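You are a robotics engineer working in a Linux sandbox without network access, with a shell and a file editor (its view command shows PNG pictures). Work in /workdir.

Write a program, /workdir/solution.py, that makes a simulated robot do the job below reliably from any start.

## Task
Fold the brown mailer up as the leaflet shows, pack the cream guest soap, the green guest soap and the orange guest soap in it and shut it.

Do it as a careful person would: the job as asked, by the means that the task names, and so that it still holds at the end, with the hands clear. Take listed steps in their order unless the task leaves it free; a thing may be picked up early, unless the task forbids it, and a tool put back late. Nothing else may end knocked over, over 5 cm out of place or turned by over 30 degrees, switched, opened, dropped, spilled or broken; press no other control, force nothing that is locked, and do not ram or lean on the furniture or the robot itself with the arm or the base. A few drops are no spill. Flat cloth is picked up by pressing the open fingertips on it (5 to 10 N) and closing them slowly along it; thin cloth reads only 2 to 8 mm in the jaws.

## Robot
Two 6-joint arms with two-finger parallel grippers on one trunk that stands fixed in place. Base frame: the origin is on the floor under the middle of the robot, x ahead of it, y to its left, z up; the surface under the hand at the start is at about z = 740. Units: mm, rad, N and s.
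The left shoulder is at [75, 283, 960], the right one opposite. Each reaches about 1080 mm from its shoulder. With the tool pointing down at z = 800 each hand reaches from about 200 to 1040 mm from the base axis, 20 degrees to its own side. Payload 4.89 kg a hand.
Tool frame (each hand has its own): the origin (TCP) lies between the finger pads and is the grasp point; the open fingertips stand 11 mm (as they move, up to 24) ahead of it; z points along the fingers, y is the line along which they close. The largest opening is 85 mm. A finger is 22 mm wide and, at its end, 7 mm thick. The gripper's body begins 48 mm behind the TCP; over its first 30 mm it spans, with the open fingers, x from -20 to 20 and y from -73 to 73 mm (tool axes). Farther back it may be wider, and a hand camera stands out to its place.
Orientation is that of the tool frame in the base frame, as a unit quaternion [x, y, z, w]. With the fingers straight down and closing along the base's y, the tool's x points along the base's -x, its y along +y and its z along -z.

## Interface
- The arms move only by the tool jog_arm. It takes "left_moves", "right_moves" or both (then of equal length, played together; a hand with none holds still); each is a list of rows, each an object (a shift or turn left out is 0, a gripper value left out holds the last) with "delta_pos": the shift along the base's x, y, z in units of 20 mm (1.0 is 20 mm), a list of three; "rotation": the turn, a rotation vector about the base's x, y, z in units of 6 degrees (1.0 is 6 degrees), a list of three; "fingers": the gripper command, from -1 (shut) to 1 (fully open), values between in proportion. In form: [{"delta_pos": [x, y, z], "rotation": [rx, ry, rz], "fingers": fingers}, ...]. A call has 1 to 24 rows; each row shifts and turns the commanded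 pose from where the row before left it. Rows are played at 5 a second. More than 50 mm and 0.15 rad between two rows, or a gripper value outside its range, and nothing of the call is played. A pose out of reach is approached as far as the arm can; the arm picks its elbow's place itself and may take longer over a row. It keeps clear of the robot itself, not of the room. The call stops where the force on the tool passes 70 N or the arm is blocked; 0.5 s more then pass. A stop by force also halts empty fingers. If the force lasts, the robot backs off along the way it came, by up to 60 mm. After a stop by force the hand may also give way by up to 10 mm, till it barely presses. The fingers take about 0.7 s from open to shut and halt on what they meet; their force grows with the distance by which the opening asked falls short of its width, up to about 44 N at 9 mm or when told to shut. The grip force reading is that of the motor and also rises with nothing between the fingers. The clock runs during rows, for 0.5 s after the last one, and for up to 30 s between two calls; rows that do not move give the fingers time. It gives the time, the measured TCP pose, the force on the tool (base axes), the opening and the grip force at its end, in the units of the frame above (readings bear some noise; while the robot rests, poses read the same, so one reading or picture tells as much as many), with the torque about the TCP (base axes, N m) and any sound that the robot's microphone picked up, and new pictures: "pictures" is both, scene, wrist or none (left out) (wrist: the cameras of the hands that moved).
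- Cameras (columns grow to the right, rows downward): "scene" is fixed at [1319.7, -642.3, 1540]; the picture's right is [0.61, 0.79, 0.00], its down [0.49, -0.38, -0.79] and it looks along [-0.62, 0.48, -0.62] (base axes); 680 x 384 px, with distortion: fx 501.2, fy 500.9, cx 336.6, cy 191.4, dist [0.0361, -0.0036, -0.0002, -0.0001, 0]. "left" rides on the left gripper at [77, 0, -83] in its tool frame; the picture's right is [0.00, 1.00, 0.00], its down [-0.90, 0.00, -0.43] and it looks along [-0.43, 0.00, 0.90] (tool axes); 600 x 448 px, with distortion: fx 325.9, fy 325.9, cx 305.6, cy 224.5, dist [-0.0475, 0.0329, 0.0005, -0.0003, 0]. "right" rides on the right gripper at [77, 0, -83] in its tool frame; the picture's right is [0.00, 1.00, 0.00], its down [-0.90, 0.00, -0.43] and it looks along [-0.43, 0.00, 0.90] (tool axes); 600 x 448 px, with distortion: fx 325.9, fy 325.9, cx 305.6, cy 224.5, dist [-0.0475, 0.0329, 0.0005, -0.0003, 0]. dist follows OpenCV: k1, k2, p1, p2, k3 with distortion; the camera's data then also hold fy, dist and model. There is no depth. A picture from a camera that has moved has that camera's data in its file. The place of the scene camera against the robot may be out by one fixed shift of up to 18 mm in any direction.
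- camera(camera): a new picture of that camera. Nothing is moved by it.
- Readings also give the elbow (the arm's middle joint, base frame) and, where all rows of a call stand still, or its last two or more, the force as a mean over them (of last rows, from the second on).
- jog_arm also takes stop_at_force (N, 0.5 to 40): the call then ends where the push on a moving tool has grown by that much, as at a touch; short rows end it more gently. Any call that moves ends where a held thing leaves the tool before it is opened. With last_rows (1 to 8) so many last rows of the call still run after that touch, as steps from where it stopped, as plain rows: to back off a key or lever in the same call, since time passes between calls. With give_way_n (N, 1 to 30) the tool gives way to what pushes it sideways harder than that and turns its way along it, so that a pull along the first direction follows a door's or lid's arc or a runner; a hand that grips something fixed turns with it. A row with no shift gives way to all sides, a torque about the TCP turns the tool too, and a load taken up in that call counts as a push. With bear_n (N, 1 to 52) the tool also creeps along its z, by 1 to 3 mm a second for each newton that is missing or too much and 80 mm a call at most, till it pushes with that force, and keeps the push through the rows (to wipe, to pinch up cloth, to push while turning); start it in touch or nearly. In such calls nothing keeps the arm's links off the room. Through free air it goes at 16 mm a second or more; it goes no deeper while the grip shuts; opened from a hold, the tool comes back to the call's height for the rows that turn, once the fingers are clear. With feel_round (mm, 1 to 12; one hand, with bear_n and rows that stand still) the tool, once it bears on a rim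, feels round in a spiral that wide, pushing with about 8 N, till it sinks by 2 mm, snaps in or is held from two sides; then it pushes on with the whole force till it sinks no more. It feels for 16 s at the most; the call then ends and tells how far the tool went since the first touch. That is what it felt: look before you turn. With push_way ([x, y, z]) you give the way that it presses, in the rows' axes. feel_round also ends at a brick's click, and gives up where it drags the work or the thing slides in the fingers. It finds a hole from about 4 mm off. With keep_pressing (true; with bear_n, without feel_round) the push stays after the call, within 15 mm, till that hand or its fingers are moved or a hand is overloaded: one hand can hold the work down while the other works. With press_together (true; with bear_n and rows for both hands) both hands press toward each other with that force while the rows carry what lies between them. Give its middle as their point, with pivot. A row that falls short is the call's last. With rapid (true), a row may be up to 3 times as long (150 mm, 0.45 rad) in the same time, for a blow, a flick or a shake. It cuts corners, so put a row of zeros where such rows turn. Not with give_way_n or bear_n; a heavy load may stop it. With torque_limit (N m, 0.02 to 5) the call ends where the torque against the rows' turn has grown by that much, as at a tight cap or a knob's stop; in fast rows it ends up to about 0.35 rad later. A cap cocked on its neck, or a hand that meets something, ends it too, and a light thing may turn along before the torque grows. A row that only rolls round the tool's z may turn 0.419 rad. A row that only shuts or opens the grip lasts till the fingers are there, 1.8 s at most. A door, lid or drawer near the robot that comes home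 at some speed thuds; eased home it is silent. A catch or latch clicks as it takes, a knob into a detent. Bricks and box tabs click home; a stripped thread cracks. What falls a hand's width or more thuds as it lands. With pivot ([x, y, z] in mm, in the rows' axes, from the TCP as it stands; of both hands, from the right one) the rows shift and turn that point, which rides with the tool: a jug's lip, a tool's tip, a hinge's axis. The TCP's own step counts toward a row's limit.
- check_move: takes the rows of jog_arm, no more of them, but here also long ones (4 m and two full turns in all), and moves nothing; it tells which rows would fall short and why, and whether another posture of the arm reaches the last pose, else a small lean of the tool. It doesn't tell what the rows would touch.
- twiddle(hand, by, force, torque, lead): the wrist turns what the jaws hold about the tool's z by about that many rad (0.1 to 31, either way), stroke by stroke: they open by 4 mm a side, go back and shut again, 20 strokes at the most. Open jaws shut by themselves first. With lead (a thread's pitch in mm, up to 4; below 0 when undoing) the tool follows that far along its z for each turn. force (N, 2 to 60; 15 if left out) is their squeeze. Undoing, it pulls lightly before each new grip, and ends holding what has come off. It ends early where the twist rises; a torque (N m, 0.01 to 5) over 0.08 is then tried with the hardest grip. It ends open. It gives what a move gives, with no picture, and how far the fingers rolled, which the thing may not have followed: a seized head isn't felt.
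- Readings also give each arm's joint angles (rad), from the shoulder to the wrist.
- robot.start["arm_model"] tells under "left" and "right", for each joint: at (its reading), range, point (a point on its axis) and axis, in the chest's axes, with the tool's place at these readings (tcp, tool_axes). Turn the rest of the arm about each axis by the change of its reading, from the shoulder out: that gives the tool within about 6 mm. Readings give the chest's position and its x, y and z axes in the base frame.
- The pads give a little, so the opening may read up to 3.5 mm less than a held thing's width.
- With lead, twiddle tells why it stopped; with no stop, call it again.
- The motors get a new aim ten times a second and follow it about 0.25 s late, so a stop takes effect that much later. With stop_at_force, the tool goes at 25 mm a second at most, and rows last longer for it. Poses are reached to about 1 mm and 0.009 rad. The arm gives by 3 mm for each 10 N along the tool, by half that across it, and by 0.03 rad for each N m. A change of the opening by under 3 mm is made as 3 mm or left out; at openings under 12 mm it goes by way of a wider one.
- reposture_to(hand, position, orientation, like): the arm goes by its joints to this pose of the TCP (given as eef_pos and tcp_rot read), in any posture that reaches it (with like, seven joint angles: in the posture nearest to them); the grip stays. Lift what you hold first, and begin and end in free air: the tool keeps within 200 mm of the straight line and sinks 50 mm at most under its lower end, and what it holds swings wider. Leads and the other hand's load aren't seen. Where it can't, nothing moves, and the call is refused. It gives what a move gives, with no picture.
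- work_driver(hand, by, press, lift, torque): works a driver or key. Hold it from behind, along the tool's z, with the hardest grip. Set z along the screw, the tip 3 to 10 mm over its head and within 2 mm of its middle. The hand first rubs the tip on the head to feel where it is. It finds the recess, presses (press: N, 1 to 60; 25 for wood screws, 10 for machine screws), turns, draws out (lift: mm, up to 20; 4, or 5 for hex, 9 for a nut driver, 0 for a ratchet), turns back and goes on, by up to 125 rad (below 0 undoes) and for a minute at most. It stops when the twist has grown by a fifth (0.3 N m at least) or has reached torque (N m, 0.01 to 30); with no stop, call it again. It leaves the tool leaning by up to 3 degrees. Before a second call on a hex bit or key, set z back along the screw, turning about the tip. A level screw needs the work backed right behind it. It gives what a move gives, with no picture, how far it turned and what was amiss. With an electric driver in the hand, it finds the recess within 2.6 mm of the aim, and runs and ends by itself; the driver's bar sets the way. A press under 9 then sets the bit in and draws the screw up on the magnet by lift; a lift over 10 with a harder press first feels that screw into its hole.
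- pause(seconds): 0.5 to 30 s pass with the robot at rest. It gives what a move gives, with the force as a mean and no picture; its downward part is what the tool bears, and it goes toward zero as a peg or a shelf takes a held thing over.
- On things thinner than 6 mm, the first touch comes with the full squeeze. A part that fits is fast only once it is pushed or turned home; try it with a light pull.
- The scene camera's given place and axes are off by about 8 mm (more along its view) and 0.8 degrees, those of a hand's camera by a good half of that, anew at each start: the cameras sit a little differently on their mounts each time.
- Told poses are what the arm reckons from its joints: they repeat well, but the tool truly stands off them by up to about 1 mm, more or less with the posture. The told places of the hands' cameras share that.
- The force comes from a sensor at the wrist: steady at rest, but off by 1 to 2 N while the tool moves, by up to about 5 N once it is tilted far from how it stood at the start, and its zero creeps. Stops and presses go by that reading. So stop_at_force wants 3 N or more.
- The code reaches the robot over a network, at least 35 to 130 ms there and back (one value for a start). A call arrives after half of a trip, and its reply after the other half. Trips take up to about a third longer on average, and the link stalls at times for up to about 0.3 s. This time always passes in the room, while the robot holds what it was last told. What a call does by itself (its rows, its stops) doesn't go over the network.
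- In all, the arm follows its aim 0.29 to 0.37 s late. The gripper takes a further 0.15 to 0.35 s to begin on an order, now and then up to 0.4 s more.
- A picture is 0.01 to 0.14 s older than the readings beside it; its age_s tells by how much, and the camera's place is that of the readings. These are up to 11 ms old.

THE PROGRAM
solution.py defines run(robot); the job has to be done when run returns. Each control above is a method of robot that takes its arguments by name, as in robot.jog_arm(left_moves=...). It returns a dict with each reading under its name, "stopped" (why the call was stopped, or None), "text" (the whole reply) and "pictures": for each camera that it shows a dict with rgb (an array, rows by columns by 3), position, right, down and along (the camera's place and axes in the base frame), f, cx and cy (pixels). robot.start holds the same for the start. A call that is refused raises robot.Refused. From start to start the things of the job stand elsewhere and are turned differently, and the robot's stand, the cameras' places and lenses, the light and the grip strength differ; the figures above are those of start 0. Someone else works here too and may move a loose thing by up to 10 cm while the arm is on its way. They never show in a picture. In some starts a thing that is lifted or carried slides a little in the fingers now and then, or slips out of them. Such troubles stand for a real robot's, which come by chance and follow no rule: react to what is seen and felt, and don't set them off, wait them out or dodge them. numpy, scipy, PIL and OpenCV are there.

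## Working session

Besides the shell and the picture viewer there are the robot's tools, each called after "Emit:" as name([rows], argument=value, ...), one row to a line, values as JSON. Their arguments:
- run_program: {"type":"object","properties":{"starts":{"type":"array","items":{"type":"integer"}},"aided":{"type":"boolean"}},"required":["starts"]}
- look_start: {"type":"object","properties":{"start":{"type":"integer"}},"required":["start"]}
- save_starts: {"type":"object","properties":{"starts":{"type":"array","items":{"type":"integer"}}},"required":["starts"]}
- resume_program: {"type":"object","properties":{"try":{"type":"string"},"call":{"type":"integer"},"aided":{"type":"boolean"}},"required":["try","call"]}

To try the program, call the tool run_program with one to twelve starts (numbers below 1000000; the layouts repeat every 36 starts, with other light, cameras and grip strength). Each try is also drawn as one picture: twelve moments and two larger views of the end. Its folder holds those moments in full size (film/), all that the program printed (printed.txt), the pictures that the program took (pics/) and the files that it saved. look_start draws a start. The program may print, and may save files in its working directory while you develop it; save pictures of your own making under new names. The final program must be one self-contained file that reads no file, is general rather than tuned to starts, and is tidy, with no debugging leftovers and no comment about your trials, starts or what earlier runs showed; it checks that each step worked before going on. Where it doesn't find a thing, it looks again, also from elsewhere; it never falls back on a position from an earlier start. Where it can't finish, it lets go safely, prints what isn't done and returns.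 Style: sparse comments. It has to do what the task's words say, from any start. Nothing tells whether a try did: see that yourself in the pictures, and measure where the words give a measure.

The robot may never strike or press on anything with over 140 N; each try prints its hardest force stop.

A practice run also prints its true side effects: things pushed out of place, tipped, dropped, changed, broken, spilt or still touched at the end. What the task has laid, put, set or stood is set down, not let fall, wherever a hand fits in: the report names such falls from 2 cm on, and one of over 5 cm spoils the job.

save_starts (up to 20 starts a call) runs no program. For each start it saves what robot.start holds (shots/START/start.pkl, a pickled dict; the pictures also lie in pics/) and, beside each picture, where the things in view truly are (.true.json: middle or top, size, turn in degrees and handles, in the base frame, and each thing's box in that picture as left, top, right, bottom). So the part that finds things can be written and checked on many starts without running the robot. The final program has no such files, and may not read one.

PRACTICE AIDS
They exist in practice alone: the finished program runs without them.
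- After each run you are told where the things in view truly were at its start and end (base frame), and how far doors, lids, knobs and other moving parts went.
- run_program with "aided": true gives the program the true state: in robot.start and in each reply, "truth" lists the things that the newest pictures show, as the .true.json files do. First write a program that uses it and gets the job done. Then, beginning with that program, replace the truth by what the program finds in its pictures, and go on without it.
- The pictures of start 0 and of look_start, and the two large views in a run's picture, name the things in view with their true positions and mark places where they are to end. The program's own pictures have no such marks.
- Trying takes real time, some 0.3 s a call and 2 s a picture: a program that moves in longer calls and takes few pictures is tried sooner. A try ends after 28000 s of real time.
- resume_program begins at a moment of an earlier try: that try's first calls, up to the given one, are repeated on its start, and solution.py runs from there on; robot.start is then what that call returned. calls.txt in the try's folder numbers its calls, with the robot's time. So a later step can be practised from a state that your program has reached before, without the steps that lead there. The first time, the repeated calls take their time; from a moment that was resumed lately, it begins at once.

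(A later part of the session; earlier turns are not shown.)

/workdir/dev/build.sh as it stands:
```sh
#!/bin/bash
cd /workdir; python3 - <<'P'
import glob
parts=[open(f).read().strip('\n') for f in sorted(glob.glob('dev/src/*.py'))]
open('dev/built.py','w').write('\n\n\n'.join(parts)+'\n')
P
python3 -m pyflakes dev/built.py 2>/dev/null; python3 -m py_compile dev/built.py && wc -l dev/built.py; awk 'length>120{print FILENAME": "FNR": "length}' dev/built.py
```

Emit:
run_program(starts=[107,193,185,181,202,180,210,195,203,194], aided=true)

```text
start 107: the program ran to its end; ended at 1158 s after 421 calls; force stops 0; side effects: none; picture: runs/074_start107/film.png
truly, at the start (base frame, mm): brown mailer middle [790.0, -60.0, 741.0], turned 90.0 degrees; cream guest soap middle [810.0, 281.0, 755.0], turned -118.0 degrees; brown mailer inside top [786.0, -60.0, 743.0], turned 90.0 degrees; green guest soap middle [874.0, 244.0, 755.0], turned -123.0 degrees; orange guest soap middle [938.0, 207.0, 755.0], turned -119.0 degrees; brown mailer tuck flap middle [548.0, -60.0, 741.0], turned to -0.0 degrees (shut 90.0, open 0.0); brown mailer left lid wing middle [624.0, -166.0, 741.0], turned to 0.0 degrees (shut 90.0, open 0.0); brown mailer lid middle [626.0, -60.0, 741.0], turned to -0.0 degrees (shut 90.0, open 0.0); brown mailer back wall middle [707.0, -60.0, 741.0], turned to -0.0 degrees (shut 90.0, open 0.0); brown mailer left back ear middle [708.0, -180.0, 741.0], turned to 0.0 degrees (shut 90.0, open 0.0); brown mailer right lid wing middle [624.0, 46.0, 741.0], turned to 0.0 degrees (shut 90.0, open 0.0); brown mailer right back ear middle [708.0, 59.0, 741.0], turned to 0.0 degrees (shut 90.0, open 0.0); brown mailer left outer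 wall middle [790.0, -185.0, 741.0], turned to -0.0 degrees (shut 90.0, open 0.0); brown mailer left wall top middle [790.0, -215.0, 741.0], turned to 0.0 degrees (shut 90.0, open 0.0); brown mailer left inner wall middle [790.0, -244.0, 741.0], turned to 0.0 degrees (shut 90.0, open 0.0); brown mailer right outer wall middle [790.0, 65.0, 741.0], turned to -0.0 degrees (shut 90.0, open 0.0)
truly, at the end (base frame, mm): brown mailer middle [415.0, 55.0, 741.0], turned 90.0 degrees; cream guest soap middle [411.0, 3.0, 754.0], turned -180.0 degrees; brown mailer inside top [411.0, 55.0, 743.0], turned 90.0 degrees; green guest soap middle [415.0, 111.0, 754.0], turned 178.0 degrees; orange guest soap middle [414.0, 54.0, 754.0], turned 179.0 degrees; mailer leaflet middle [472.0, -471.0, 873.0], turned 90.0 degrees; brown mailer left wall top middle [415.0, -40.0, 794.0], turned to 93.6 degrees (shut 90.0, open 0.0); brown mailer left outer wall middle [415.0, -44.0, 768.0], turned to 89.5 degrees (shut 90.0, open 0.0); brown mailer left lid wing middle [415.0, -32.0, 773.0], turned to 88.8 degrees (shut 90.0, open 0.0); brown mailer left inner wall middle [415.0, -36.0, 768.0], turned to 85.7 degrees (shut 90.0, open 0.0); brown mailer lid middle [415.0, 55.0, 792.0], turned to 91.3 degrees (shut 90.0, open 0.0)
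truly, parts that move: brown mailer tuck flap turns from 90 (shut) to 0 (open) degrees: -0 at the start, -0 to 112.1 on the way, 88.2 at the end; brown mailer left lid wing turns from 90 (shut) to 0 (open) degrees: 0 at the start, -1.5 to 143 on the way, 88.8 at the end; brown mailer lid turns from 90 (shut) to 0 (open) degrees: -0 at the start, -1.5 to 91.3 on the way, 91.3 at the end; brown mailer back wall turns from 90 (shut) to 0 (open) degrees: -0 at the start, -0.1 to 146.7 on the way, 91.1 at the end; brown mailer left back ear turns from 90 (shut) to 0 (open) degrees: 0 at the start, -25.1 to 151.6 on the way, 89.5 at the end; brown mailer right lid wing turns from 90 (shut) to 0 (open) degrees: 0 at the start, -12.5 to 140.5 on the way, 88.8 at the end; brown mailer right back ear turns from 90 (shut) to 0 (open) degrees: 0 at the start, -25.1 to 152.4 on the way, 89.5 at the end; brown mailer left outer wall turns from 90 (shut) to 0 (open) degrees: -0 at the start, -0.1 to 90.5 on the way, 89.5 at the end
DONE

start 193: the program ran to its end; ended at 1100 s after 415 calls; force stops 0; side effects: none; picture: runs/074_start193/film.png
truly, at the start (base frame, mm): brown mailer middle [740.0, -110.0, 741.0], turned 90.0 degrees; cream guest soap middle [709.0, 342.0, 755.0], turned -132.0 degrees; brown mailer inside top [736.0, -110.0, 743.0], turned 90.0 degrees; green guest soap middle [762.0, 291.0, 755.0], turned -137.0 degrees; orange guest soap middle [815.0, 239.0, 755.0], turned -133.0 degrees; brown mailer lid middle [576.0, -110.0, 741.0], turned to -0.0 degrees (shut 90.0, open 0.0); brown mailer tuck flap middle [498.0, -110.0, 741.0], turned to -0.0 degrees (shut 90.0, open 0.0); brown mailer left lid wing middle [574.0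, -216.0, 741.0], turned to 0.0 degrees (shut 90.0, open 0.0); brown mailer back wall middle [657.0, -110.0, 741.0], turned to -0.0 degrees (shut 90.0, open 0.0); brown mailer right lid wing middle [574.0, -4.0, 741.0], turned to 0.0 degrees (shut 90.0, open 0.0); brown mailer left back ear middle [658.0, -230.0, 741.0], turned to 0.0 degrees (shut 90.0, open 0.0); brown mailer right back ear middle [658.0, 10.0, 741.0], turned to 0.0 degrees (shut 90.0, open 0.0); brown mailer left outer wall middle [740.0, -235.0, 741.0], turned to -0.0 degrees (shut 90.0, open 0.0); guest soap tray middle [762.0, 291.0, 746.0], turned -134.0 degrees; brown mailer left wall top middle [740.0, -265.0, 741.0], turned to 0.0 degrees (shut 90.0, open 0.0); brown mailer right outer wall middle [740.0, 15.0, 741.0], turned to -0.0 degrees (shut 90.0, open 0.0)
truly, at the end (base frame, mm): brown mailer middle [428.0, 17.0, 741.0], turned 91.0 degrees; cream guest soap middle [420.0, -41.0, 754.0], turned 178.0 degrees; brown mailer inside top [424.0, 17.0, 743.0], turned 91.0 degrees; green guest soap middle [421.0, 72.0, 754.0], turned -177.0 degrees; orange guest soap middle [424.0, 15.0, 754.0], turned 180.0 degrees; mailer leaflet middle [441.0, -547.0, 873.0], turned 94.0 degrees; brown mailer left wall top middle [429.0, -78.0, 794.0], turned to 93.6 degrees (shut 90.0, open 0.0); brown mailer left outer wall middle [429.0, -82.0, 768.0], turned to 89.5 degrees (shut 90.0, open 0.0); brown mailer left lid wing middle [428.0, -71.0, 773.0], turned to 88.8 degrees (shut 90.0, open 0.0); brown mailer left inner wall middle [428.0, -74.0, 768.0], turned to 85.6 degrees (shut 90.0, open 0.0); brown mailer lid middle [427.0, 17.0, 792.0], turned to 91.3 degrees (shut 90.0, open 0.0)
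truly, parts that move: brown mailer lid turns from 90 (shut) to 0 (open) degrees: -0 at the start, -1.5 to 91.3 on the way, 91.3 at the end; brown mailer tuck flap turns from 90 (shut) to 0 (open) degrees: -0 at the start, -0 to 114.9 on the way, 88.2 at the end; brown mailer left lid wing turns from 90 (shut) to 0 (open) degrees: 0 at the start, -2.7 to 142.7 on the way, 88.8 at the end; brown mailer back wall turns from 90 (shut) to 0 (open) degrees: -0 at the start, -0.1 to 147.6 on the way, 91.1 at the end; brown mailer right lid wing turns from 90 (shut) to 0 (open) degrees: 0 at the start, -12.2 to 146.1 on the way, 88.8 at the end; brown mailer left back ear turns from 90 (shut) to 0 (open) degrees: 0 at the start, -27.8 to 149.8 on the way, 89.5 at the end; brown mailer right back ear turns from 90 (shut) to 0 (open) degrees: 0 at the start, -27.8 to 150.4 on the way, 89.5 at the end; brown mailer left outer wall turns from 90 (shut) to 0 (open) degrees: -0 at the start, -0.1 to 90.5 on the way, 89.5 at the end
DONE

start 185: the program ran to its end; ended at 1117 s after 434 calls; force stops 0; side effects: none; picture: runs/074_start185/film.png
truly, at the start (base frame, mm): brown mailer middle [740.0, -60.0, 741.0], turned 90.0 degrees; cream guest soap middle [680.0, 243.0, 755.0], turned -1.0 degrees; brown mailer inside top [736.0, -60.0, 743.0], turned 90.0 degrees; green guest soap middle [685.0, 317.0, 755.0], turned -6.0 degrees; orange guest soap middle [689.0, 391.0, 755.0], turned -2.0 degrees; brown mailer lid middle [576.0, -60.0, 741.0], turned to -0.0 degrees (shut 90.0, open 0.0); brown mailer tuck flap middle [498.0, -60.0, 741.0], turned to -0.0 degrees (shut 90.0, open 0.0); brown mailer left lid wing middle [574.0, -166.0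, 741.0], turned to 0.0 degrees (shut 90.0, open 0.0); brown mailer back wall middle [657.0, -60.0, 741.0], turned to -0.0 degrees (shut 90.0, open 0.0); brown mailer left back ear middle [658.0, -180.0, 741.0], turned to 0.0 degrees (shut 90.0, open 0.0); brown mailer right lid wing middle [574.0, 46.0, 741.0], turned to 0.0 degrees (shut 90.0, open 0.0); brown mailer right back ear middle [658.0, 60.0, 741.0], turned to 0.0 degrees (shut 90.0, open 0.0); brown mailer left outer wall middle [740.0, -185.0, 741.0], turned to -0.0 degrees (shut 90.0, open 0.0); brown mailer left wall top middle [740.0, -215.0, 741.0], turned to 0.0 degrees (shut 90.0, open 0.0); guest soap tray middle [685.0, 317.0, 746.0], turned -3.0 degrees; brown mailer left inner wall middle [740.0, -244.0, 741.0], turned to 0.0 degrees (shut 90.0, open 0.0)
truly, at the end (base frame, mm): brown mailer middle [426.0, 42.0, 741.0], turned 90.0 degrees; cream guest soap middle [423.0, -12.0, 754.0], turned 180.0 degrees; brown mailer inside top [422.0, 42.0, 743.0], turned 90.0 degrees; green guest soap middle [425.0, 97.0, 754.0], turned -180.0 degrees; orange guest soap middle [425.0, 40.0, 754.0], turned -180.0 degrees; mailer leaflet middle [465.0, -491.0, 873.0], turned 92.0 degrees; brown mailer left wall top middle [426.0, -53.0, 794.0], turned to 93.5 degrees (shut 90.0, open 0.0); brown mailer left outer wall middle [426.0, -56.0, 768.0], turned to 89.5 degrees (shut 90.0, open 0.0); brown mailer left lid wing middle [426.0, -45.0, 773.0], turned to 88.8 degrees (shut 90.0, open 0.0); brown mailer left inner wall middle [426.0, -49.0, 768.0], turned to 85.7 degrees (shut 90.0, open 0.0); guest soap tray middle [685.0, 316.0, 746.0], turned -3.0 degrees; brown mailer lid middle [426.0, 42.0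, 792.0], turned to 91.4 degrees (shut 90.0, open 0.0)
truly, parts that move: brown mailer lid turns from 90 (shut) to 0 (open) degrees: -0 at the start, -1.4 to 91.4 on the way, 91.4 at the end; brown mailer tuck flap turns from 90 (shut) to 0 (open) degrees: -0 at the start, -0 to 114.9 on the way, 88 at the end; brown mailer left lid wing turns from 90 (shut) to 0 (open) degrees: 0 at the start, -2.1 to 143.9 on the way, 88.8 at the end; brown mailer back wall turns from 90 (shut) to 0 (open) degrees: -0 at the start, -0.2 to 148.1 on the way, 91 at the end; brown mailer left back ear turns from 90 (shut) to 0 (open) degrees: 0 at the start, -27.8 to 150.4 on the way, 89.5 at the end; brown mailer right lid wing turns from 90 (shut) to 0 (open) degrees: 0 at the start, -12.4 to 141.8 on the way, 88.8 at the end; brown mailer right back ear turns from 90 (shut) to 0 (open) degrees: 0 at the start, -27.8 to 152.5 on the way, 89.5 at the end; brown mailer left outer wall turns from 90 (shut) to 0 (open) degrees: -0 at the start, -0.1 to 90.5 on the way, 89.5 at the end
DONE

start 181: the program ran to its end; ended at 1126 s after 421 calls; force stops 0; side effects: none; picture: runs/074_start181/film.png
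truly, at the start (base frame, mm): brown mailer middle [740.0, -60.0, 741.0], turned 90.0 degrees; cream guest soap middle [869.0, 247.0, 755.0], turned 45.0 degrees; brown mailer inside top [736.0, -60.0, 743.0], turned 90.0 degrees; green guest soap middle [819.0, 301.0, 755.0], turned 40.0 degrees; orange guest soap middle [769.0, 355.0, 755.0], turned 44.0 degrees; brown mailer left lid wing middle [574.0, -166.0, 741.0], turned to 0.0 degrees (shut 90.0, open 0.0); brown mailer lid middle [576.0, -60.0, 741.0], turned to -0.0 degrees (shut 90.0, open 0.0); brown mailer tuck flap middle [498.0, -60.0, 741.0], turned to -0.0 degrees (shut 90.0, open 0.0); brown mailer left back ear middle [658.0, -180.0, 741.0], turned to 0.0 degrees (shut 90.0, open 0.0); brown mailer back wall middle [657.0, -60.0, 741.0], turned to -0.0 degrees (shut 90.0, open 0.0); brown mailer right lid wing middle [574.0, 46.0, 741.0], turned to 0.0 degrees (shut 90.0, open 0.0); brown mailer left outer wall middle [740.0, -185.0, 741.0], turned to -0.0 degrees (shut 90.0, open 0.0); brown mailer left wall top middle [740.0, -215.0, 741.0], turned to 0.0 degrees (shut 90.0, open 0.0); brown mailer right back ear middle [658.0, 60.0, 741.0], turned to 0.0 degrees (shut 90.0, open 0.0); brown mailer left inner wall middle [740.0, -244.0, 741.0], turned to 0.0 degrees (shut 90.0, open 0.0); guest soap tray middle [819.0, 301.0, 746.0], turned 43.0 degrees
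truly, at the end (base frame, mm): brown mailer middle [424.0, 43.0, 741.0], turned 88.0 degrees; cream guest soap middle [422.0, -13.0, 754.0], turned -1.0 degrees; brown mailer inside top [420.0, 43.0, 743.0], turned 88.0 degrees; green guest soap middle [421.0, 96.0, 754.0], turned -1.0 degrees; orange guest soap middle [422.0, 42.0, 754.0], turned 1.0 degrees; mailer leaflet middle [426.0, -490.0, 873.0], turned 89.0 degrees; brown mailer left wall top middle [422.0, -52.0, 794.0], turned to 93.6 degrees (shut 90.0, open 0.0); brown mailer left outer wall middle [421.0, -55.0, 768.0], turned to 89.5 degrees (shut 90.0, open 0.0); brown mailer left lid wing middle [422.0, -44.0, 773.0], turned to 88.8 degrees (shut 90.0, open 0.0); brown mailer left inner wall middle [422.0, -48.0, 768.0], turned to 85.6 degrees (shut 90.0, open 0.0); brown mailer lid middle [423.0, 43.0, 792.0], turned to 91.5 degrees (shut 90.0, open 0.0)
truly, parts that move: brown mailer left lid wing turns from 90 (shut) to 0 (open) degrees: 0 at the start, -1.5 to 144.4 on the way, 88.8 at the end; brown mailer lid turns from 90 (shut) to 0 (open) degrees: -0 at the start, -1.4 to 91.5 on the way, 91.5 at the end; brown mailer tuck flap turns from 90 (shut) to 0 (open) degrees: -0 at the start, -0 to 111.9 on the way, 88 at the end; brown mailer left back ear turns from 90 (shut) to 0 (open) degrees: 0 at the start, -26.7 to 152.9 on the way, 89.5 at the end; brown mailer back wall turns from 90 (shut) to 0 (open) degrees: -0 at the start, -0.1 to 147.3 on the way, 90.9 at the end; brown mailer right lid wing turns from 90 (shut) to 0 (open) degrees: 0 at the start, -13.4 to 143.5 on the way, 88.8 at the end; brown mailer left outer wall turns from 90 (shut) to 0 (open) degrees: -0 at the start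, -0.1 to 90.5 on the way, 89.5 at the end; brown mailer left wall top turns from 90 (shut) to 0 (open) degrees: 0 at the start, -2.1 to 98.2 on the way, 93.6 at the end
DONE

start 202: the program ran to its end; ended at 1146 s after 429 calls; force stops 0; side effects: none; picture: runs/074_start202/film.png
truly, at the start (base frame, mm): brown mailer middle [740.0, -60.0, 741.0], turned 90.0 degrees; cream guest soap middle [708.0, 251.0, 755.0], turned -21.0 degrees; brown mailer inside top [736.0, -60.0, 743.0], turned 90.0 degrees; green guest soap middle [737.0, 319.0, 755.0], turned -26.0 degrees; orange guest soap middle [766.0, 387.0, 755.0], turned -22.0 degrees; brown mailer lid middle [576.0, -60.0, 741.0], turned to -0.0 degrees (shut 90.0, open 0.0); brown mailer tuck flap middle [498.0, -60.0, 741.0], turned to -0.0 degrees (shut 90.0, open 0.0); brown mailer left lid wing middle [574.0, -166.0, 741.0], turned to 0.0 degrees (shut 90.0, open 0.0); brown mailer back wall middle [657.0, -60.0, 741.0], turned to -0.0 degrees (shut 90.0, open 0.0); brown mailer right lid wing middle [574.0, 46.0, 741.0], turned to 0.0 degrees (shut 90.0, open 0.0); brown mailer left back ear middle [658.0, -180.0, 741.0], turned to 0.0 degrees (shut 90.0, open 0.0); guest soap tray middle [737.0, 319.0, 746.0], turned -23.0 degrees; brown mailer right back ear middle [658.0, 60.0, 741.0], turned to 0.0 degrees (shut 90.0, open 0.0); brown mailer left outer wall middle [740.0, -185.0, 741.0], turned to -0.0 degrees (shut 90.0, open 0.0); brown mailer left wall top middle [740.0, -215.0, 741.0], turned to 0.0 degrees (shut 90.0, open 0.0); brown mailer right outer wall middle [740.0, 65.0, 741.0], turned to -0.0 degrees (shut 90.0, open 0.0)
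truly, at the end (base frame, mm): brown mailer middle [428.0, 43.0, 741.0], turned 88.0 degrees; cream guest soap middle [422.0, -14.0, 754.0], turned 176.0 degrees; brown mailer inside top [424.0, 43.0, 743.0], turned 88.0 degrees; green guest soap middle [428.0, 100.0, 754.0], turned 180.0 degrees; orange guest soap middle [427.0, 43.0, 754.0], turned 177.0 degrees; mailer leaflet middle [469.0, -492.0, 873.0], turned 90.0 degrees; brown mailer left wall top middle [424.0, -52.0, 794.0], turned to 93.5 degrees (shut 90.0, open 0.0); brown mailer left outer wall middle [424.0, -56.0, 768.0], turned to 89.5 degrees (shut 90.0, open 0.0); brown mailer left lid wing middle [424.0, -45.0, 773.0], turned to 88.8 degrees (shut 90.0, open 0.0); brown mailer left inner wall middle [424.0, -49.0, 768.0], turned to 85.7 degrees (shut 90.0, open 0.0); guest soap tray middle [737.0, 319.0, 746.0], turned -23.0 degrees; brown mailer lid middle [427.0, 43.0, 792.0], turned to 91.4 degrees (shut 90.0, open 0.0)
truly, parts that move: brown mailer lid turns from 90 (shut) to 0 (open) degrees: -0 at the start, -1.4 to 91.4 on the way, 91.4 at the end; brown mailer tuck flap turns from 90 (shut) to 0 (open) degrees: -0 at the start, -0 to 127.6 on the way, 88.1 at the end; brown mailer left lid wing turns from 90 (shut) to 0 (open) degrees: 0 at the start, -2.1 to 144.4 on the way, 88.8 at the end; brown mailer back wall turns from 90 (shut) to 0 (open) degrees: -0 at the start, -0.1 to 148 on the way, 91 at the end; brown mailer right lid wing turns from 90 (shut) to 0 (open) degrees: 0 at the start, -14.6 to 144.4 on the way, 88.8 at the end; brown mailer left back ear turns from 90 (shut) to 0 (open) degrees: 0 at the start, -27.8 to 151.4 on the way, 89.5 at the end; brown mailer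 right back ear turns from 90 (shut) to 0 (open) degrees: 0 at the start, -27.8 to 151.1 on the way, 89.5 at the end; brown mailer left outer wall turns from 90 (shut) to 0 (open) degrees: -0 at the start, -0.1 to 90.5 on the way, 89.5 at the end
DONE

start 180: the program ran to its end; ended at 1071 s after 414 calls; force stops 1, the hardest at 70 N; side effects: none; picture: runs/074_start180/film.png
truly, at the start (base frame, mm): brown mailer middle [790.0, -60.0, 741.0], turned 90.0 degrees; cream guest soap middle [724.0, 289.0, 755.0], turned 100.0 degrees; brown mailer inside top [786.0, -60.0, 743.0], turned 90.0 degrees; green guest soap middle [651.0, 279.0, 755.0], turned 95.0 degrees; orange guest soap middle [578.0, 268.0, 755.0], turned 99.0 degrees; brown mailer tuck flap middle [548.0, -60.0, 741.0], turned to -0.0 degrees (shut 90.0, open 0.0); brown mailer lid middle [626.0, -60.0, 741.0], turned to -0.0 degrees (shut 90.0, open 0.0); brown mailer left lid wing middle [624.0, -166.0, 741.0], turned to 0.0 degrees (shut 90.0, open 0.0); brown mailer back wall middle [707.0, -60.0, 741.0], turned to -0.0 degrees (shut 90.0, open 0.0); brown mailer right lid wing middle [624.0, 46.0, 741.0], turned to 0.0 degrees (shut 90.0, open 0.0); brown mailer left back ear middle [708.0, -180.0, 741.0], turned to 0.0 degrees (shut 90.0, open 0.0); guest soap tray middle [651.0, 279.0, 746.0], turned 98.0 degrees; brown mailer right back ear middle [708.0, 59.0, 741.0], turned to 0.0 degrees (shut 90.0, open 0.0); brown mailer left outer wall middle [790.0, -185.0, 741.0], turned to -0.0 degrees (shut 90.0, open 0.0); brown mailer left wall top middle [790.0, -215.0, 741.0], turned to 0.0 degrees (shut 90.0, open 0.0); brown mailer left inner wall middle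 [790.0, -244.0, 741.0], turned to 0.0 degrees (shut 90.0, open 0.0)
truly, at the end (base frame, mm): brown mailer middle [413.0, 16.0, 741.0], turned 90.0 degrees; cream guest soap middle [410.0, -43.0, 754.0], turned 1.0 degrees; brown mailer inside top [409.0, 16.0, 743.0], turned 90.0 degrees; green guest soap middle [412.0, 72.0, 754.0], turned 1.0 degrees; orange guest soap middle [411.0, 15.0, 754.0], turned -2.0 degrees; mailer leaflet middle [504.0, -493.0, 873.0], turned 92.0 degrees; brown mailer left wall top middle [413.0, -79.0, 794.0], turned to 92.4 degrees (shut 90.0, open 0.0); brown mailer left outer wall middle [413.0, -83.0, 768.0], turned to 89.5 degrees (shut 90.0, open 0.0); brown mailer left lid wing middle [413.0, -72.0, 773.0], turned to 88.8 degrees (shut 90.0, open 0.0); brown mailer left inner wall middle [413.0, -76.0, 768.0], turned to 86.8 degrees (shut 90.0, open 0.0); guest soap tray middle [652.0, 279.0, 746.0], turned 98.0 degrees; brown mailer lid middle [413.0, 16.0, 792.0], turned to 91.2 degrees (shut 90.0, open 0.0)
truly, parts that move: brown mailer tuck flap turns from 90 (shut) to 0 (open) degrees: -0 at the start, -0 to 114.4 on the way, 88.3 at the end; brown mailer lid turns from 90 (shut) to 0 (open) degrees: -0 at the start, -1.5 to 91.2 on the way, 91.2 at the end; brown mailer left lid wing turns from 90 (shut) to 0 (open) degrees: 0 at the start, -1.6 to 144.7 on the way, 88.8 at the end; brown mailer back wall turns from 90 (shut) to 0 (open) degrees: -0 at the start, -0.1 to 146.7 on the way, 91.2 at the end; brown mailer right lid wing turns from 90 (shut) to 0 (open) degrees: 0 at the start, -12.8 to 144.2 on the way, 88.8 at the end; brown mailer left back ear turns from 90 (shut) to 0 (open) degrees: 0 at the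 start, -10 to 152.9 on the way, 89.5 at the end; brown mailer right back ear turns from 90 (shut) to 0 (open) degrees: 0 at the start, -24.9 to 153.2 on the way, 89.5 at the end; brown mailer left outer wall turns from 90 (shut) to 0 (open) degrees: -0 at the start, -0.1 to 90.5 on the way, 89.5 at the end
DONE

start 210: the program ran to its end; ended at 1121 s after 422 calls; force stops 0; side effects: none; picture: runs/074_start210/film.png
truly, at the start (base frame, mm): brown mailer middle [890.0, -210.0, 741.0], turned 90.0 degrees; cream guest soap middle [836.0, 92.0, 755.0], turned -25.0 degrees; brown mailer inside top [886.0, -210.0, 743.0], turned 90.0 degrees; green guest soap middle [869.0, 158.0, 755.0], turned -30.0 degrees; orange guest soap middle [903.0, 224.0, 755.0], turned -26.0 degrees; brown mailer left lid wing middle [724.0, -316.0, 741.0], turned to 0.0 degrees (shut 90.0, open 0.0); brown mailer tuck flap middle [648.0, -210.0, 741.0], turned to -0.0 degrees (shut 90.0, open 0.0); brown mailer lid middle [725.0, -210.0, 741.0], turned to -0.0 degrees (shut 90.0, open 0.0); brown mailer left back ear middle [808.0, -330.0, 741.0], turned to 0.0 degrees (shut 90.0, open 0.0); brown mailer back wall middle [807.0, -210.0, 741.0], turned to -0.0 degrees (shut 90.0, open 0.0); brown mailer right lid wing middle [724.0, -104.0, 741.0], turned to 0.0 degrees (shut 90.0, open 0.0); brown mailer left outer wall middle [890.0, -335.0, 741.0], turned to -0.0 degrees (shut 90.0, open 0.0); brown mailer left wall top middle [890.0, -365.0, 741.0], turned to 0.0 degrees (shut 90.0, open 0.0); brown mailer left inner wall middle [890.0, -394.0, 741.0], turned to 0.0 degrees (shut 90.0, open 0.0); brown mailer right back ear middle [808.0, -91.0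, 741.0], turned to 0.0 degrees (shut 90.0, open 0.0); mailer leaflet middle [612.0, -649.0, 873.0], turned 87.0 degrees
truly, at the end (base frame, mm): brown mailer middle [577.0, -8.0, 741.0], turned 89.0 degrees; cream guest soap middle [576.0, -61.0, 754.0], turned 179.0 degrees; brown mailer inside top [573.0, -8.0, 743.0], turned 89.0 degrees; green guest soap middle [576.0, 43.0, 754.0], turned 178.0 degrees; orange guest soap middle [576.0, -9.0, 754.0], turned 178.0 degrees; brown mailer left wall top middle [575.0, -103.0, 794.0], turned to 92.3 degrees (shut 90.0, open 0.0); brown mailer left outer wall middle [575.0, -107.0, 768.0], turned to 89.5 degrees (shut 90.0, open 0.0); brown mailer left lid wing middle [575.0, -95.0, 773.0], turned to 88.8 degrees (shut 90.0, open 0.0); brown mailer left inner wall middle [575.0, -99.0, 768.0], turned to 86.9 degrees (shut 90.0, open 0.0); mailer leaflet middle [612.0, -649.0, 873.0], turned 87.0 degrees; brown mailer lid middle [577.0, -8.0, 792.0], turned to 91.3 degrees (shut 90.0, open 0.0)
truly, parts that move: brown mailer left lid wing turns from 90 (shut) to 0 (open) degrees: 0 at the start, -3.3 to 145.5 on the way, 88.8 at the end; brown mailer tuck flap turns from 90 (shut) to 0 (open) degrees: -0 at the start, -0 to 113.4 on the way, 88.2 at the end; brown mailer lid turns from 90 (shut) to 0 (open) degrees: -0 at the start, -1.5 to 91.3 on the way, 91.3 at the end; brown mailer left back ear turns from 90 (shut) to 0 (open) degrees: 0 at the start, -27.5 to 156.5 on the way, 89.5 at the end; brown mailer back wall turns from 90 (shut) to 0 (open) degrees: -0 at the start, -0.1 to 147.5 on the way, 91.1 at the end; brown mailer right lid wing turns from 90 (shut) to 0 (open) degrees: 0 at the start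, -12.5 to 145.8 on the way, 88.8 at the end; brown mailer left outer wall turns from 90 (shut) to 0 (open) degrees: -0 at the start, -0.1 to 90.8 on the way, 89.5 at the end; brown mailer left wall top turns from 90 (shut) to 0 (open) degrees: 0 at the start, -2.1 to 95.5 on the way, 92.3 at the end
DONE

start 195: the program ran to its end; ended at 1071 s after 414 calls; force stops 0; side effects: none; picture: runs/074_start195/film.png
truly, at the start (base frame, mm): brown mailer middle [840.0, -110.0, 741.0], turned 90.0 degrees; cream guest soap middle [855.0, 263.0, 755.0], turned -94.0 degrees; brown mailer inside top [836.0, -110.0, 743.0], turned 90.0 degrees; green guest soap middle [929.0, 255.0, 755.0], turned -99.0 degrees; orange guest soap middle [1003.0, 247.0, 755.0], turned -95.0 degrees; brown mailer left lid wing middle [674.0, -216.0, 741.0], turned to 0.0 degrees (shut 90.0, open 0.0); brown mailer tuck flap middle [598.0, -110.0, 741.0], turned to -0.0 degrees (shut 90.0, open 0.0); brown mailer lid middle [676.0, -110.0, 741.0], turned to -0.0 degrees (shut 90.0, open 0.0); brown mailer left back ear middle [758.0, -230.0, 741.0], turned to 0.0 degrees (shut 90.0, open 0.0); brown mailer back wall middle [757.0, -110.0, 741.0], turned to -0.0 degrees (shut 90.0, open 0.0); mailer leaflet middle [543.0, -553.0, 873.0], turned 89.0 degrees; brown mailer right lid wing middle [674.0, -4.0, 741.0], turned to 0.0 degrees (shut 90.0, open 0.0); brown mailer left outer wall middle [840.0, -235.0, 741.0], turned to -0.0 degrees (shut 90.0, open 0.0); brown mailer left wall top middle [840.0, -265.0, 741.0], turned to 0.0 degrees (shut 90.0, open 0.0); brown mailer left inner wall middle [840.0, -294.0, 741.0], turned to 0.0 degrees (shut 90.0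, open 0.0); brown mailer right back ear middle [758.0, 9.0, 741.0], turned to 0.0 degrees (shut 90.0, open 0.0)
truly, at the end (base frame, mm): brown mailer middle [461.0, 4.0, 741.0], turned 92.0 degrees; cream guest soap middle [462.0, -52.0, 754.0], turned -178.0 degrees; brown mailer inside top [457.0, 4.0, 743.0], turned 92.0 degrees; green guest soap middle [454.0, 58.0, 754.0], turned -173.0 degrees; orange guest soap middle [460.0, 1.0, 754.0], turned -179.0 degrees; mailer leaflet middle [543.0, -553.0, 873.0], turned 89.0 degrees; brown mailer left wall top middle [464.0, -91.0, 794.0], turned to 93.7 degrees (shut 90.0, open 0.0); brown mailer left outer wall middle [464.0, -94.0, 768.0], turned to 89.5 degrees (shut 90.0, open 0.0); brown mailer left lid wing middle [463.0, -83.0, 773.0], turned to 88.8 degrees (shut 90.0, open 0.0); brown mailer left inner wall middle [464.0, -87.0, 768.0], turned to 85.5 degrees (shut 90.0, open 0.0); brown mailer lid middle [460.0, 4.0, 792.0], turned to 91.5 degrees (shut 90.0, open 0.0)
truly, parts that move: brown mailer left lid wing turns from 90 (shut) to 0 (open) degrees: 0 at the start, -1.3 to 142.1 on the way, 88.8 at the end; brown mailer tuck flap turns from 90 (shut) to 0 (open) degrees: -0 at the start, -0 to 107.2 on the way, 88 at the end; brown mailer lid turns from 90 (shut) to 0 (open) degrees: -0 at the start, -1.5 to 91.5 on the way, 91.5 at the end; brown mailer left back ear turns from 90 (shut) to 0 (open) degrees: 0 at the start, -28 to 150.2 on the way, 89.5 at the end; brown mailer back wall turns from 90 (shut) to 0 (open) degrees: -0 at the start, -0.2 to 148.2 on the way, 90.9 at the end; brown mailer right lid wing turns from 90 (shut) to 0 (open) degrees: 0 at the start, -15.4 to 140.8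 on the way, 88.8 at the end; brown mailer left outer wall turns from 90 (shut) to 0 (open) degrees: -0 at the start, -0.1 to 90.5 on the way, 89.5 at the end; brown mailer left wall top turns from 90 (shut) to 0 (open) degrees: 0 at the start, -2.1 to 98.2 on the way, 93.7 at the end
DONE

start 203: the program ran to its end; ended at 1111 s after 420 calls; force stops 0; side effects: none; picture: runs/074_start203/film.png
truly, at the start (base frame, mm): brown mailer middle [840.0, -110.0, 741.0], turned 90.0 degrees; cream guest soap middle [869.0, 274.0, 755.0], turned -130.0 degrees; brown mailer inside top [836.0, -110.0, 743.0], turned 90.0 degrees; green guest soap middle [924.0, 225.0, 755.0], turned -135.0 degrees; orange guest soap middle [979.0, 175.0, 755.0], turned -131.0 degrees; brown mailer tuck flap middle [598.0, -110.0, 741.0], turned to -0.0 degrees (shut 90.0, open 0.0); brown mailer left lid wing middle [674.0, -216.0, 741.0], turned to 0.0 degrees (shut 90.0, open 0.0); brown mailer lid middle [676.0, -110.0, 741.0], turned to -0.0 degrees (shut 90.0, open 0.0); brown mailer left back ear middle [758.0, -230.0, 741.0], turned to 0.0 degrees (shut 90.0, open 0.0); brown mailer back wall middle [757.0, -110.0, 741.0], turned to -0.0 degrees (shut 90.0, open 0.0); brown mailer right lid wing middle [674.0, -4.0, 741.0], turned to 0.0 degrees (shut 90.0, open 0.0); mailer leaflet middle [590.0, -540.0, 873.0], turned 90.0 degrees; brown mailer left outer wall middle [840.0, -235.0, 741.0], turned to -0.0 degrees (shut 90.0, open 0.0); brown mailer right back ear middle [758.0, 9.0, 741.0], turned to 0.0 degrees (shut 90.0, open 0.0); brown mailer left wall top middle [840.0, -265.0, 741.0], turned to 0.0 degrees (shut 90.0, open 0.0); brown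 mailer left inner wall middle [840.0, -294.0, 741.0], turned to 0.0 degrees (shut 90.0, open 0.0)
truly, at the end (base frame, mm): brown mailer middle [463.0, 5.0, 741.0], turned 92.0 degrees; cream guest soap middle [463.0, -48.0, 754.0], turned -178.0 degrees; brown mailer inside top [459.0, 5.0, 743.0], turned 92.0 degrees; green guest soap middle [460.0, 55.0, 754.0], turned -179.0 degrees; orange guest soap middle [462.0, 3.0, 754.0], turned -178.0 degrees; mailer leaflet middle [590.0, -540.0, 873.0], turned 90.0 degrees; brown mailer left wall top middle [466.0, -90.0, 794.0], turned to 92.3 degrees (shut 90.0, open 0.0); brown mailer left outer wall middle [466.0, -94.0, 768.0], turned to 89.5 degrees (shut 90.0, open 0.0); brown mailer left lid wing middle [465.0, -82.0, 773.0], turned to 88.8 degrees (shut 90.0, open 0.0); brown mailer left inner wall middle [466.0, -86.0, 768.0], turned to 87.0 degrees (shut 90.0, open 0.0); brown mailer lid middle [462.0, 5.0, 792.0], turned to 91.3 degrees (shut 90.0, open 0.0)
truly, parts that move: brown mailer tuck flap turns from 90 (shut) to 0 (open) degrees: -0 at the start, -0 to 114.7 on the way, 88.2 at the end; brown mailer left lid wing turns from 90 (shut) to 0 (open) degrees: 0 at the start, -3.7 to 146.7 on the way, 88.8 at the end; brown mailer lid turns from 90 (shut) to 0 (open) degrees: -0 at the start, -3.3 to 91.3 on the way, 91.3 at the end; brown mailer left back ear turns from 90 (shut) to 0 (open) degrees: 0 at the start, -25.6 to 154.2 on the way, 89.5 at the end; brown mailer back wall turns from 90 (shut) to 0 (open) degrees: -0 at the start, -0.1 to 146.9 on the way, 91.1 at the end; brown mailer right lid wing turns from 90 (shut) to 0 (open) degrees: 0 at the start, -14.3 to 142 on the way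, 88.8 at the end; brown mailer left outer wall turns from 90 (shut) to 0 (open) degrees: -0 at the start, -0.1 to 90.5 on the way, 89.5 at the end; brown mailer right back ear turns from 90 (shut) to 0 (open) degrees: 0 at the start, -25.6 to 153.8 on the way, 89.5 at the end
DONE

start 194: the program ran to its end; ended at 1082 s after 414 calls; force stops 0; side effects: none; picture: runs/074_start194/film.png
truly, at the start (base frame, mm): brown mailer middle [790.0, -210.0, 741.0], turned 90.0 degrees; cream guest soap middle [622.0, 70.0, 755.0], turned -27.0 degrees; brown mailer inside top [786.0, -210.0, 743.0], turned 90.0 degrees; green guest soap middle [658.0, 135.0, 755.0], turned -32.0 degrees; orange guest soap middle [694.0, 200.0, 755.0], turned -28.0 degrees; brown mailer tuck flap middle [548.0, -210.0, 741.0], turned to -0.0 degrees (shut 90.0, open 0.0); brown mailer lid middle [625.0, -210.0, 741.0], turned to -0.0 degrees (shut 90.0, open 0.0); brown mailer left lid wing middle [624.0, -316.0, 741.0], turned to 0.0 degrees (shut 90.0, open 0.0); brown mailer right lid wing middle [624.0, -104.0, 741.0], turned to 0.0 degrees (shut 90.0, open 0.0); brown mailer back wall middle [707.0, -210.0, 741.0], turned to -0.0 degrees (shut 90.0, open 0.0); brown mailer left back ear middle [708.0, -330.0, 741.0], turned to 0.0 degrees (shut 90.0, open 0.0); guest soap tray middle [658.0, 135.0, 746.0], turned -29.0 degrees; brown mailer right back ear middle [708.0, -91.0, 741.0], turned to 0.0 degrees (shut 90.0, open 0.0); brown mailer left outer wall middle [790.0, -335.0, 741.0], turned to -0.0 degrees (shut 90.0, open 0.0); brown mailer right outer wall middle [790.0, -85.0, 741.0], turned to -0.0 degrees (shut 90.0, open 0.0); brown mailer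 left wall top middle [790.0, -365.0, 741.0], turned to 0.0 degrees (shut 90.0, open 0.0)
truly, at the end (base frame, mm): brown mailer middle [418.0, 5.0, 741.0], turned 89.0 degrees; cream guest soap middle [413.0, -51.0, 754.0], turned 177.0 degrees; brown mailer inside top [414.0, 5.0, 743.0], turned 89.0 degrees; green guest soap middle [418.0, 57.0, 754.0], turned 179.0 degrees; orange guest soap middle [417.0, 5.0, 754.0], turned -178.0 degrees; brown mailer left wall top middle [416.0, -90.0, 794.0], turned to 93.7 degrees (shut 90.0, open 0.0); brown mailer left outer wall middle [416.0, -94.0, 768.0], turned to 89.5 degrees (shut 90.0, open 0.0); brown mailer left lid wing middle [416.0, -83.0, 773.0], turned to 88.8 degrees (shut 90.0, open 0.0); brown mailer left inner wall middle [416.0, -87.0, 768.0], turned to 85.5 degrees (shut 90.0, open 0.0); mailer leaflet middle [540.0, -640.0, 873.0], turned 90.0 degrees; brown mailer lid middle [417.0, 5.0, 792.0], turned to 91.5 degrees (shut 90.0, open 0.0)
truly, parts that move: brown mailer tuck flap turns from 90 (shut) to 0 (open) degrees: -0 at the start, -0 to 106.4 on the way, 88 at the end; brown mailer lid turns from 90 (shut) to 0 (open) degrees: -0 at the start, -1.4 to 91.5 on the way, 91.5 at the end; brown mailer left lid wing turns from 90 (shut) to 0 (open) degrees: 0 at the start, -1.3 to 139.9 on the way, 88.8 at the end; brown mailer right lid wing turns from 90 (shut) to 0 (open) degrees: 0 at the start, -13.4 to 140.2 on the way, 88.8 at the end; brown mailer back wall turns from 90 (shut) to 0 (open) degrees: -0 at the start, -0.1 to 148.1 on the way, 90.9 at the end; brown mailer left back ear turns from 90 (shut) to 0 (open) degrees: 0 at the start, -27.8 to 158.1 on the way, 89.5 at the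 end; brown mailer right back ear turns from 90 (shut) to 0 (open) degrees: 0 at the start, -27.8 to 150.4 on the way, 89.5 at the end; brown mailer left outer wall turns from 90 (shut) to 0 (open) degrees: -0 at the start, -0.1 to 90.5 on the way, 89.5 at the end
DONE
```

```bash
cd /workdir; for r in runs/074*; do echo == $r; grep -E "MOVED|STOP|SHORT|BLOCKED|False|TROUBLE" $r/log.txt | grep -v "8 N\|10 N\|by 6 N" | cut -c1-170; done; python3 dev/roll2.py '074*'
```

```text
== runs/074_start107
   STOP 323 stopped in row 9 (left hand): the force on the tool changed by as much as was asked; the commanded pose now lies on the row's line, as far along as th
== runs/074_start180
   STOP 266 stopped in row 3 (right hand): the force on the tool passed its limit at 70 N (the readings are from after the stop); the commanded pose is now the me
== runs/074_start181
   MOVED guest soap tray [-2.  1.  0.  0.  0.] between 342 343
   STOP 349 stopped in row 8 (left hand): the force on the tool changed by as much as was asked; the commanded pose now lies on the row's line, as far along as th
== runs/074_start185
== runs/074_start193
== runs/074_start194
== runs/074_start195
== runs/074_start202
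== runs/074_start203
== runs/074_start210
   MOVED guest soap tray [5. 7. 0. 0. 0.] between 297 298
074 210 -1 top,in,out,F,y,z,dy 96 27 91 31.0 -90.0 54.0 0. -> 4/71 25/82!
074 107 -1 top,in,out,F,y,z,dy 98 28 88 23.0 -90.0 54.0 0.3 -> 11/72 31/82!
074 180 -1 top,in,out,F,y,z,dy 98 30 90 27.0 -90.0 54.0 -0.2 -> -8/71 26/81!
074 181 -1 top,in,out,F,y,z,dy 98 29 90 25.0 -89.0 54.0 0.2 -> 7/75 -5/72 19/80!
074 185 -1 top,in,out,F,y,z,dy 98 29 90 25.0 -89.0 53.0 0. -> 10/80!
074 193 -1 top,in,out,F,y,z,dy 98 29 90 29.0 -89.0 55.0 0.5 -> 10/70 27/81!
074 194 -1 top,in,out,F,y,z,dy 98 26 90 32.0 -90.0 54.0 -0.4 -> 10/76 25/81!
074 195 -1 top,in,out,F,y,z,dy 98 28 90 28.0 -90.0 54.0 0.4 -> 7/72 24/81!
074 202 -1 top,in,out,F,y,z,dy 98 28 90 26.0 -90.0 54.0 -0.8 -> 10/72 32/80!
074 203 -1 top,in,out,F,y,z,dy 98 29 90 30.0 -89.0 54.0 -0. -> -7/71 23/82!
074 107  1 top,in,out,F,y,z,dy 98 29 89 33.0 91.0 55.0 -0.6 -> 10/72 35/81!
074 181  1 top,in,out,F,y,z,dy 98 26 88 32.0 92.0 54.0 -0.1 -> 9/72 -8/71 26/80!
074 185  1 top,in,out,F,y,z,dy 98 25 88 30.0 91.0 54.0 -0.4 -> 5/73 34/75 46/83!
074 194  1 top,in,out,F,y,z,dy 98 28 89 32.0 91.0 54.0 -0.1 -> 12/72 23/81!
074 195  1 top,in,out,F,y,z,dy 98 25 88 32.0 92.0 55.0 0.4 -> 13/73 36/76 48/83!
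074 202  1 top,in,out,F,y,z,dy 98 26 88 30.0 92.0 55.0 -0.2 -> 14/72 34/75 46/82!
074 210  1 top,in,out,F,y,z,dy 98 26 88 29.0 92.0 54.0 -0.6 -> 6/71 21/81!
074 180  1 top,in,out,F,y,z,dy 99 20 88 33.0 92.0 54.0 -0. -> 8/72 32/83!
074 193  1 top,in,out,F,y,z,dy 99 24 88 33.0 92.0 54.0 0.5 -> 14/72 31/81!
074 203  1 top,in,out,F,y,z,dy 99 24 88 32.0 92.0 54.0 -0.2 -> -5/72 31/82!
```

```bash
cd /workdir; cat dev/tr.sh; dev/tr.sh 074_start180 256 272 | cut -c1-260; dev/build.sh
```

```text
#!/bin/bash
awk -v a=$2 -v b=$3 '$1+0>=a && $1+0<=b' /workdir/runs/$1/trace.txt | sed -E -e 's/ jog//' -e 's/STOP stopped in (row [0-9]+) \([a-z ]+\): the held thing left the tool[^|]*/LEFT-TOOL \1 /' -e "s/ (${4:-zzz})[A-Za-z]*=[-0-9]+//g" | cut -c1-${5:-230}
256 t=685 L[0 185 72 -180 0 -0] w0.0 F(0 -0 1) r[6 -34 3 90 7 -6] w0.0 F(-1 -4 31)  | Linner=27 Rinner=97 front=90 Router=90 RfrontE=90 Rtop=82 RbackE=90 back=89 Louter=50 d=[ 1.4 -0.   1.2]
257 t=686 L[1 105 67 -180 0 -0] w0.0 F(1 1 0) r[6 -34 3 90 7 -6] w0.0 F(-1 -4 31)  | Linner=35 Ltop=3 Rinner=97 front=90 Router=90 Louter=87 RfrontE=90 Rtop=82 RbackE=90 LfrontE=89 d=[ 1.4 -0.   1.2]
258 t=689 L[1 92 54 -181 0 2] w0.0 F(-5 9 36) r[6 -34 3 90 7 -6] w0.0 F(0 -4 31)  | Ltop=99 Linner=20 Louter=88 Rinner=97 LfrontE=89 LbackE=89 front=90 Router=90 RfrontE=90 Rtop=82 RbackE=90 d=[ 1.4 -0.   1.2]
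259 pau t=696 l[1 92 54 -181 0 2] w0.0 F(-3 9 33) r[6 -35 3 90 7 -6] w0.0 F(1 -4 30)  | Ltop=99 Linner=20 Louter=88 Rinner=97 LfrontE=89 LbackE=89 front=90 Router=90 RfrontE=90 Rtop=82 RbackE=90 d=[ 1.4 -0.   1.2]
260 t=697 L[1 94 59 -181 0 1] w0.0 F(0 7 -1) r[6 -35 3 90 7 -6] w0.0 F(-0 -5 31)  | Ltop=70 Linner=26 Rinner=97 Louter=81 front=90 Router=90 RfrontE=90 LfrontE=89 LbackE=89 Rtop=82 d=[ 1.4 -0.   1.2]
261 t=698 L[0 105 55 -180 0 0] w59.3 F(-0 0 1) r[6 -35 3 90 7 -6] w0.0 F(-0 -4 31)  | Ltop=69 Linner=35 Louter=72 Rinner=97 LfrontE=89 front=90 LbackE=89 Router=90 RfrontE=90 Rtop=82 d=[ 1.4 -0.   1.2]
262 t=700 L[1 83 54 -180 -0 12] w41.3 F(1 1 2) r[6 -34 3 90 7 -6] w0.0 F(-0 -4 31)  | Ltop=65 Linner=36 Louter=86 Rinner=97 LfrontE=89 LbackE=89 front=90 Router=90 RfrontE=90 Rtop=82 RbackE=90 d=[ 1.4 -0.   1.2]
263 t=702 L[0 83 43 -181 1 3] w41.3 F(-1 17 7) r[5 -35 4 90 7 -6] w0.0 F(-4 -8 34)  | Ltop=76 Linner=44 Louter=83 LfrontE=89 LbackE=89 Rinner=97 front=90 Router=90 RfrontE=90 Rtop=82 RbackE=90 d=[-0.6 -1.   2.2]
264 t=703 L[1 83 30 -180 0 0] w34.3 F(0 -0 0) r[5 -35 3 90 7 -6] w0.0 F(-4 -8 33)  | Ltop=84 Linner=53 Louter=88 LfrontE=89 LbackE=89 Rinner=97 front=90 Router=90 RfrontE=90 Rtop=82 RbackE=90 d=[-0.6 -1.   2.2]
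265 t=705 L[1 87 16 -180 -0 0] w23.5 F(0 -3 5) r[5 -35 3 90 7 -6] w0.0 F(-3 -8 33)  | Linner=64 Louter=89 Ltop=96 LfrontE=89 LbackE=89 Rinner=97 front=90 Router=90 RfrontE=90 Rtop=82 RbackE=90 d=[-0.6 -1.   2.2]
266 t=706 L[1 90 16 -179 0 1] w19.9 F(-0 5 7) r[5 -35 4 90 7 -5] w0.0 F(0 -1 4)  STOP stopped in row 3 (right hand): the force on the tool passed its limit at 70 N (the reading | Linner=80 Louter=89 Ltop=85 LfrontE=89 LbackE=89 Ri
267 t=708 l[2 89 16 -179 0 1] w16.8 F(2 2 5) R[6 -35 3 90 7 -6] w0.0 F(-4 -7 37)  | Linner=93 Louter=89 Ltop=76 LfrontE=89 LbackE=89 Rinner=97 front=90 RfrontE=90 Router=90 Rtop=82 RbackE=90 d=[-1.6 -3.   1.2]
268 t=709 L[2 92 16 -180 -0 -0] w9.6 F(4 -2 8) r[6 -35 3 90 7 -6] w0.0 F(-3 -7 37)  | Linner=108 Louter=90 Ltop=72 LfrontE=90 LbackE=90 Rinner=97 front=90 RfrontE=90 Router=90 Rtop=82 RbackE=90 d=[-1.6 -3.   1.2]
269 t=712 L[2 92 13 -180 -1 -0] w9.6 F(-1 -0 32) r[6 -35 3 90 7 -6] w0.0 F(-3 -6 36) heard: click, click | Linner=98 Louter=90 Ltop=83 LfrontE=90 LbackE=90 Rinner=97 front=90 RfrontE=90 Router=90 Rtop=82 RbackE=90 d=[-1.6 -3.   1.
270 t=714 L[-1 93 14 -180 -0 -1] w38.4 F(1 0 -1) r[6 -35 3 90 7 -6] w0.0 F(-3 -6 37)  | Linner=96 Louter=90 Ltop=83 LfrontE=90 LbackE=90 Rinner=97 front=90 RfrontE=90 Router=90 Rtop=82 RbackE=90 d=[-1.6 -3.   1.2]
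271 t=716 L[-0 148 129 -180 -0 -0] w38.4 F(0 -0 0) r[6 -35 3 90 7 -6] w0.0 F(-3 -6 36)  | Rinner=97 front=90 RfrontE=90 Router=90 Rtop=82 RbackE=90 back=89 Ltop=83 Linner=96 d=[-1.6 -3.   1.2]
272 t=721 L[57 539 235 -60 1 -0] w60.0 F(0 0 -0) r[6 -35 3 90 7 -6] w0.0 F(-3 -6 36)  | Rinner=97 front=90 RfrontE=90 Router=90 Rtop=82 RbackE=90 back=89 Linner=96 LfrontE=90 d=[-1.6 -3.   1.2]
1410 dev/built.py
dev/built.py: 339: 123
dev/built.py: 345: 121
dev/built.py: 386: 121
dev/built.py: 806: 122
dev/built.py: 1046: 121
```

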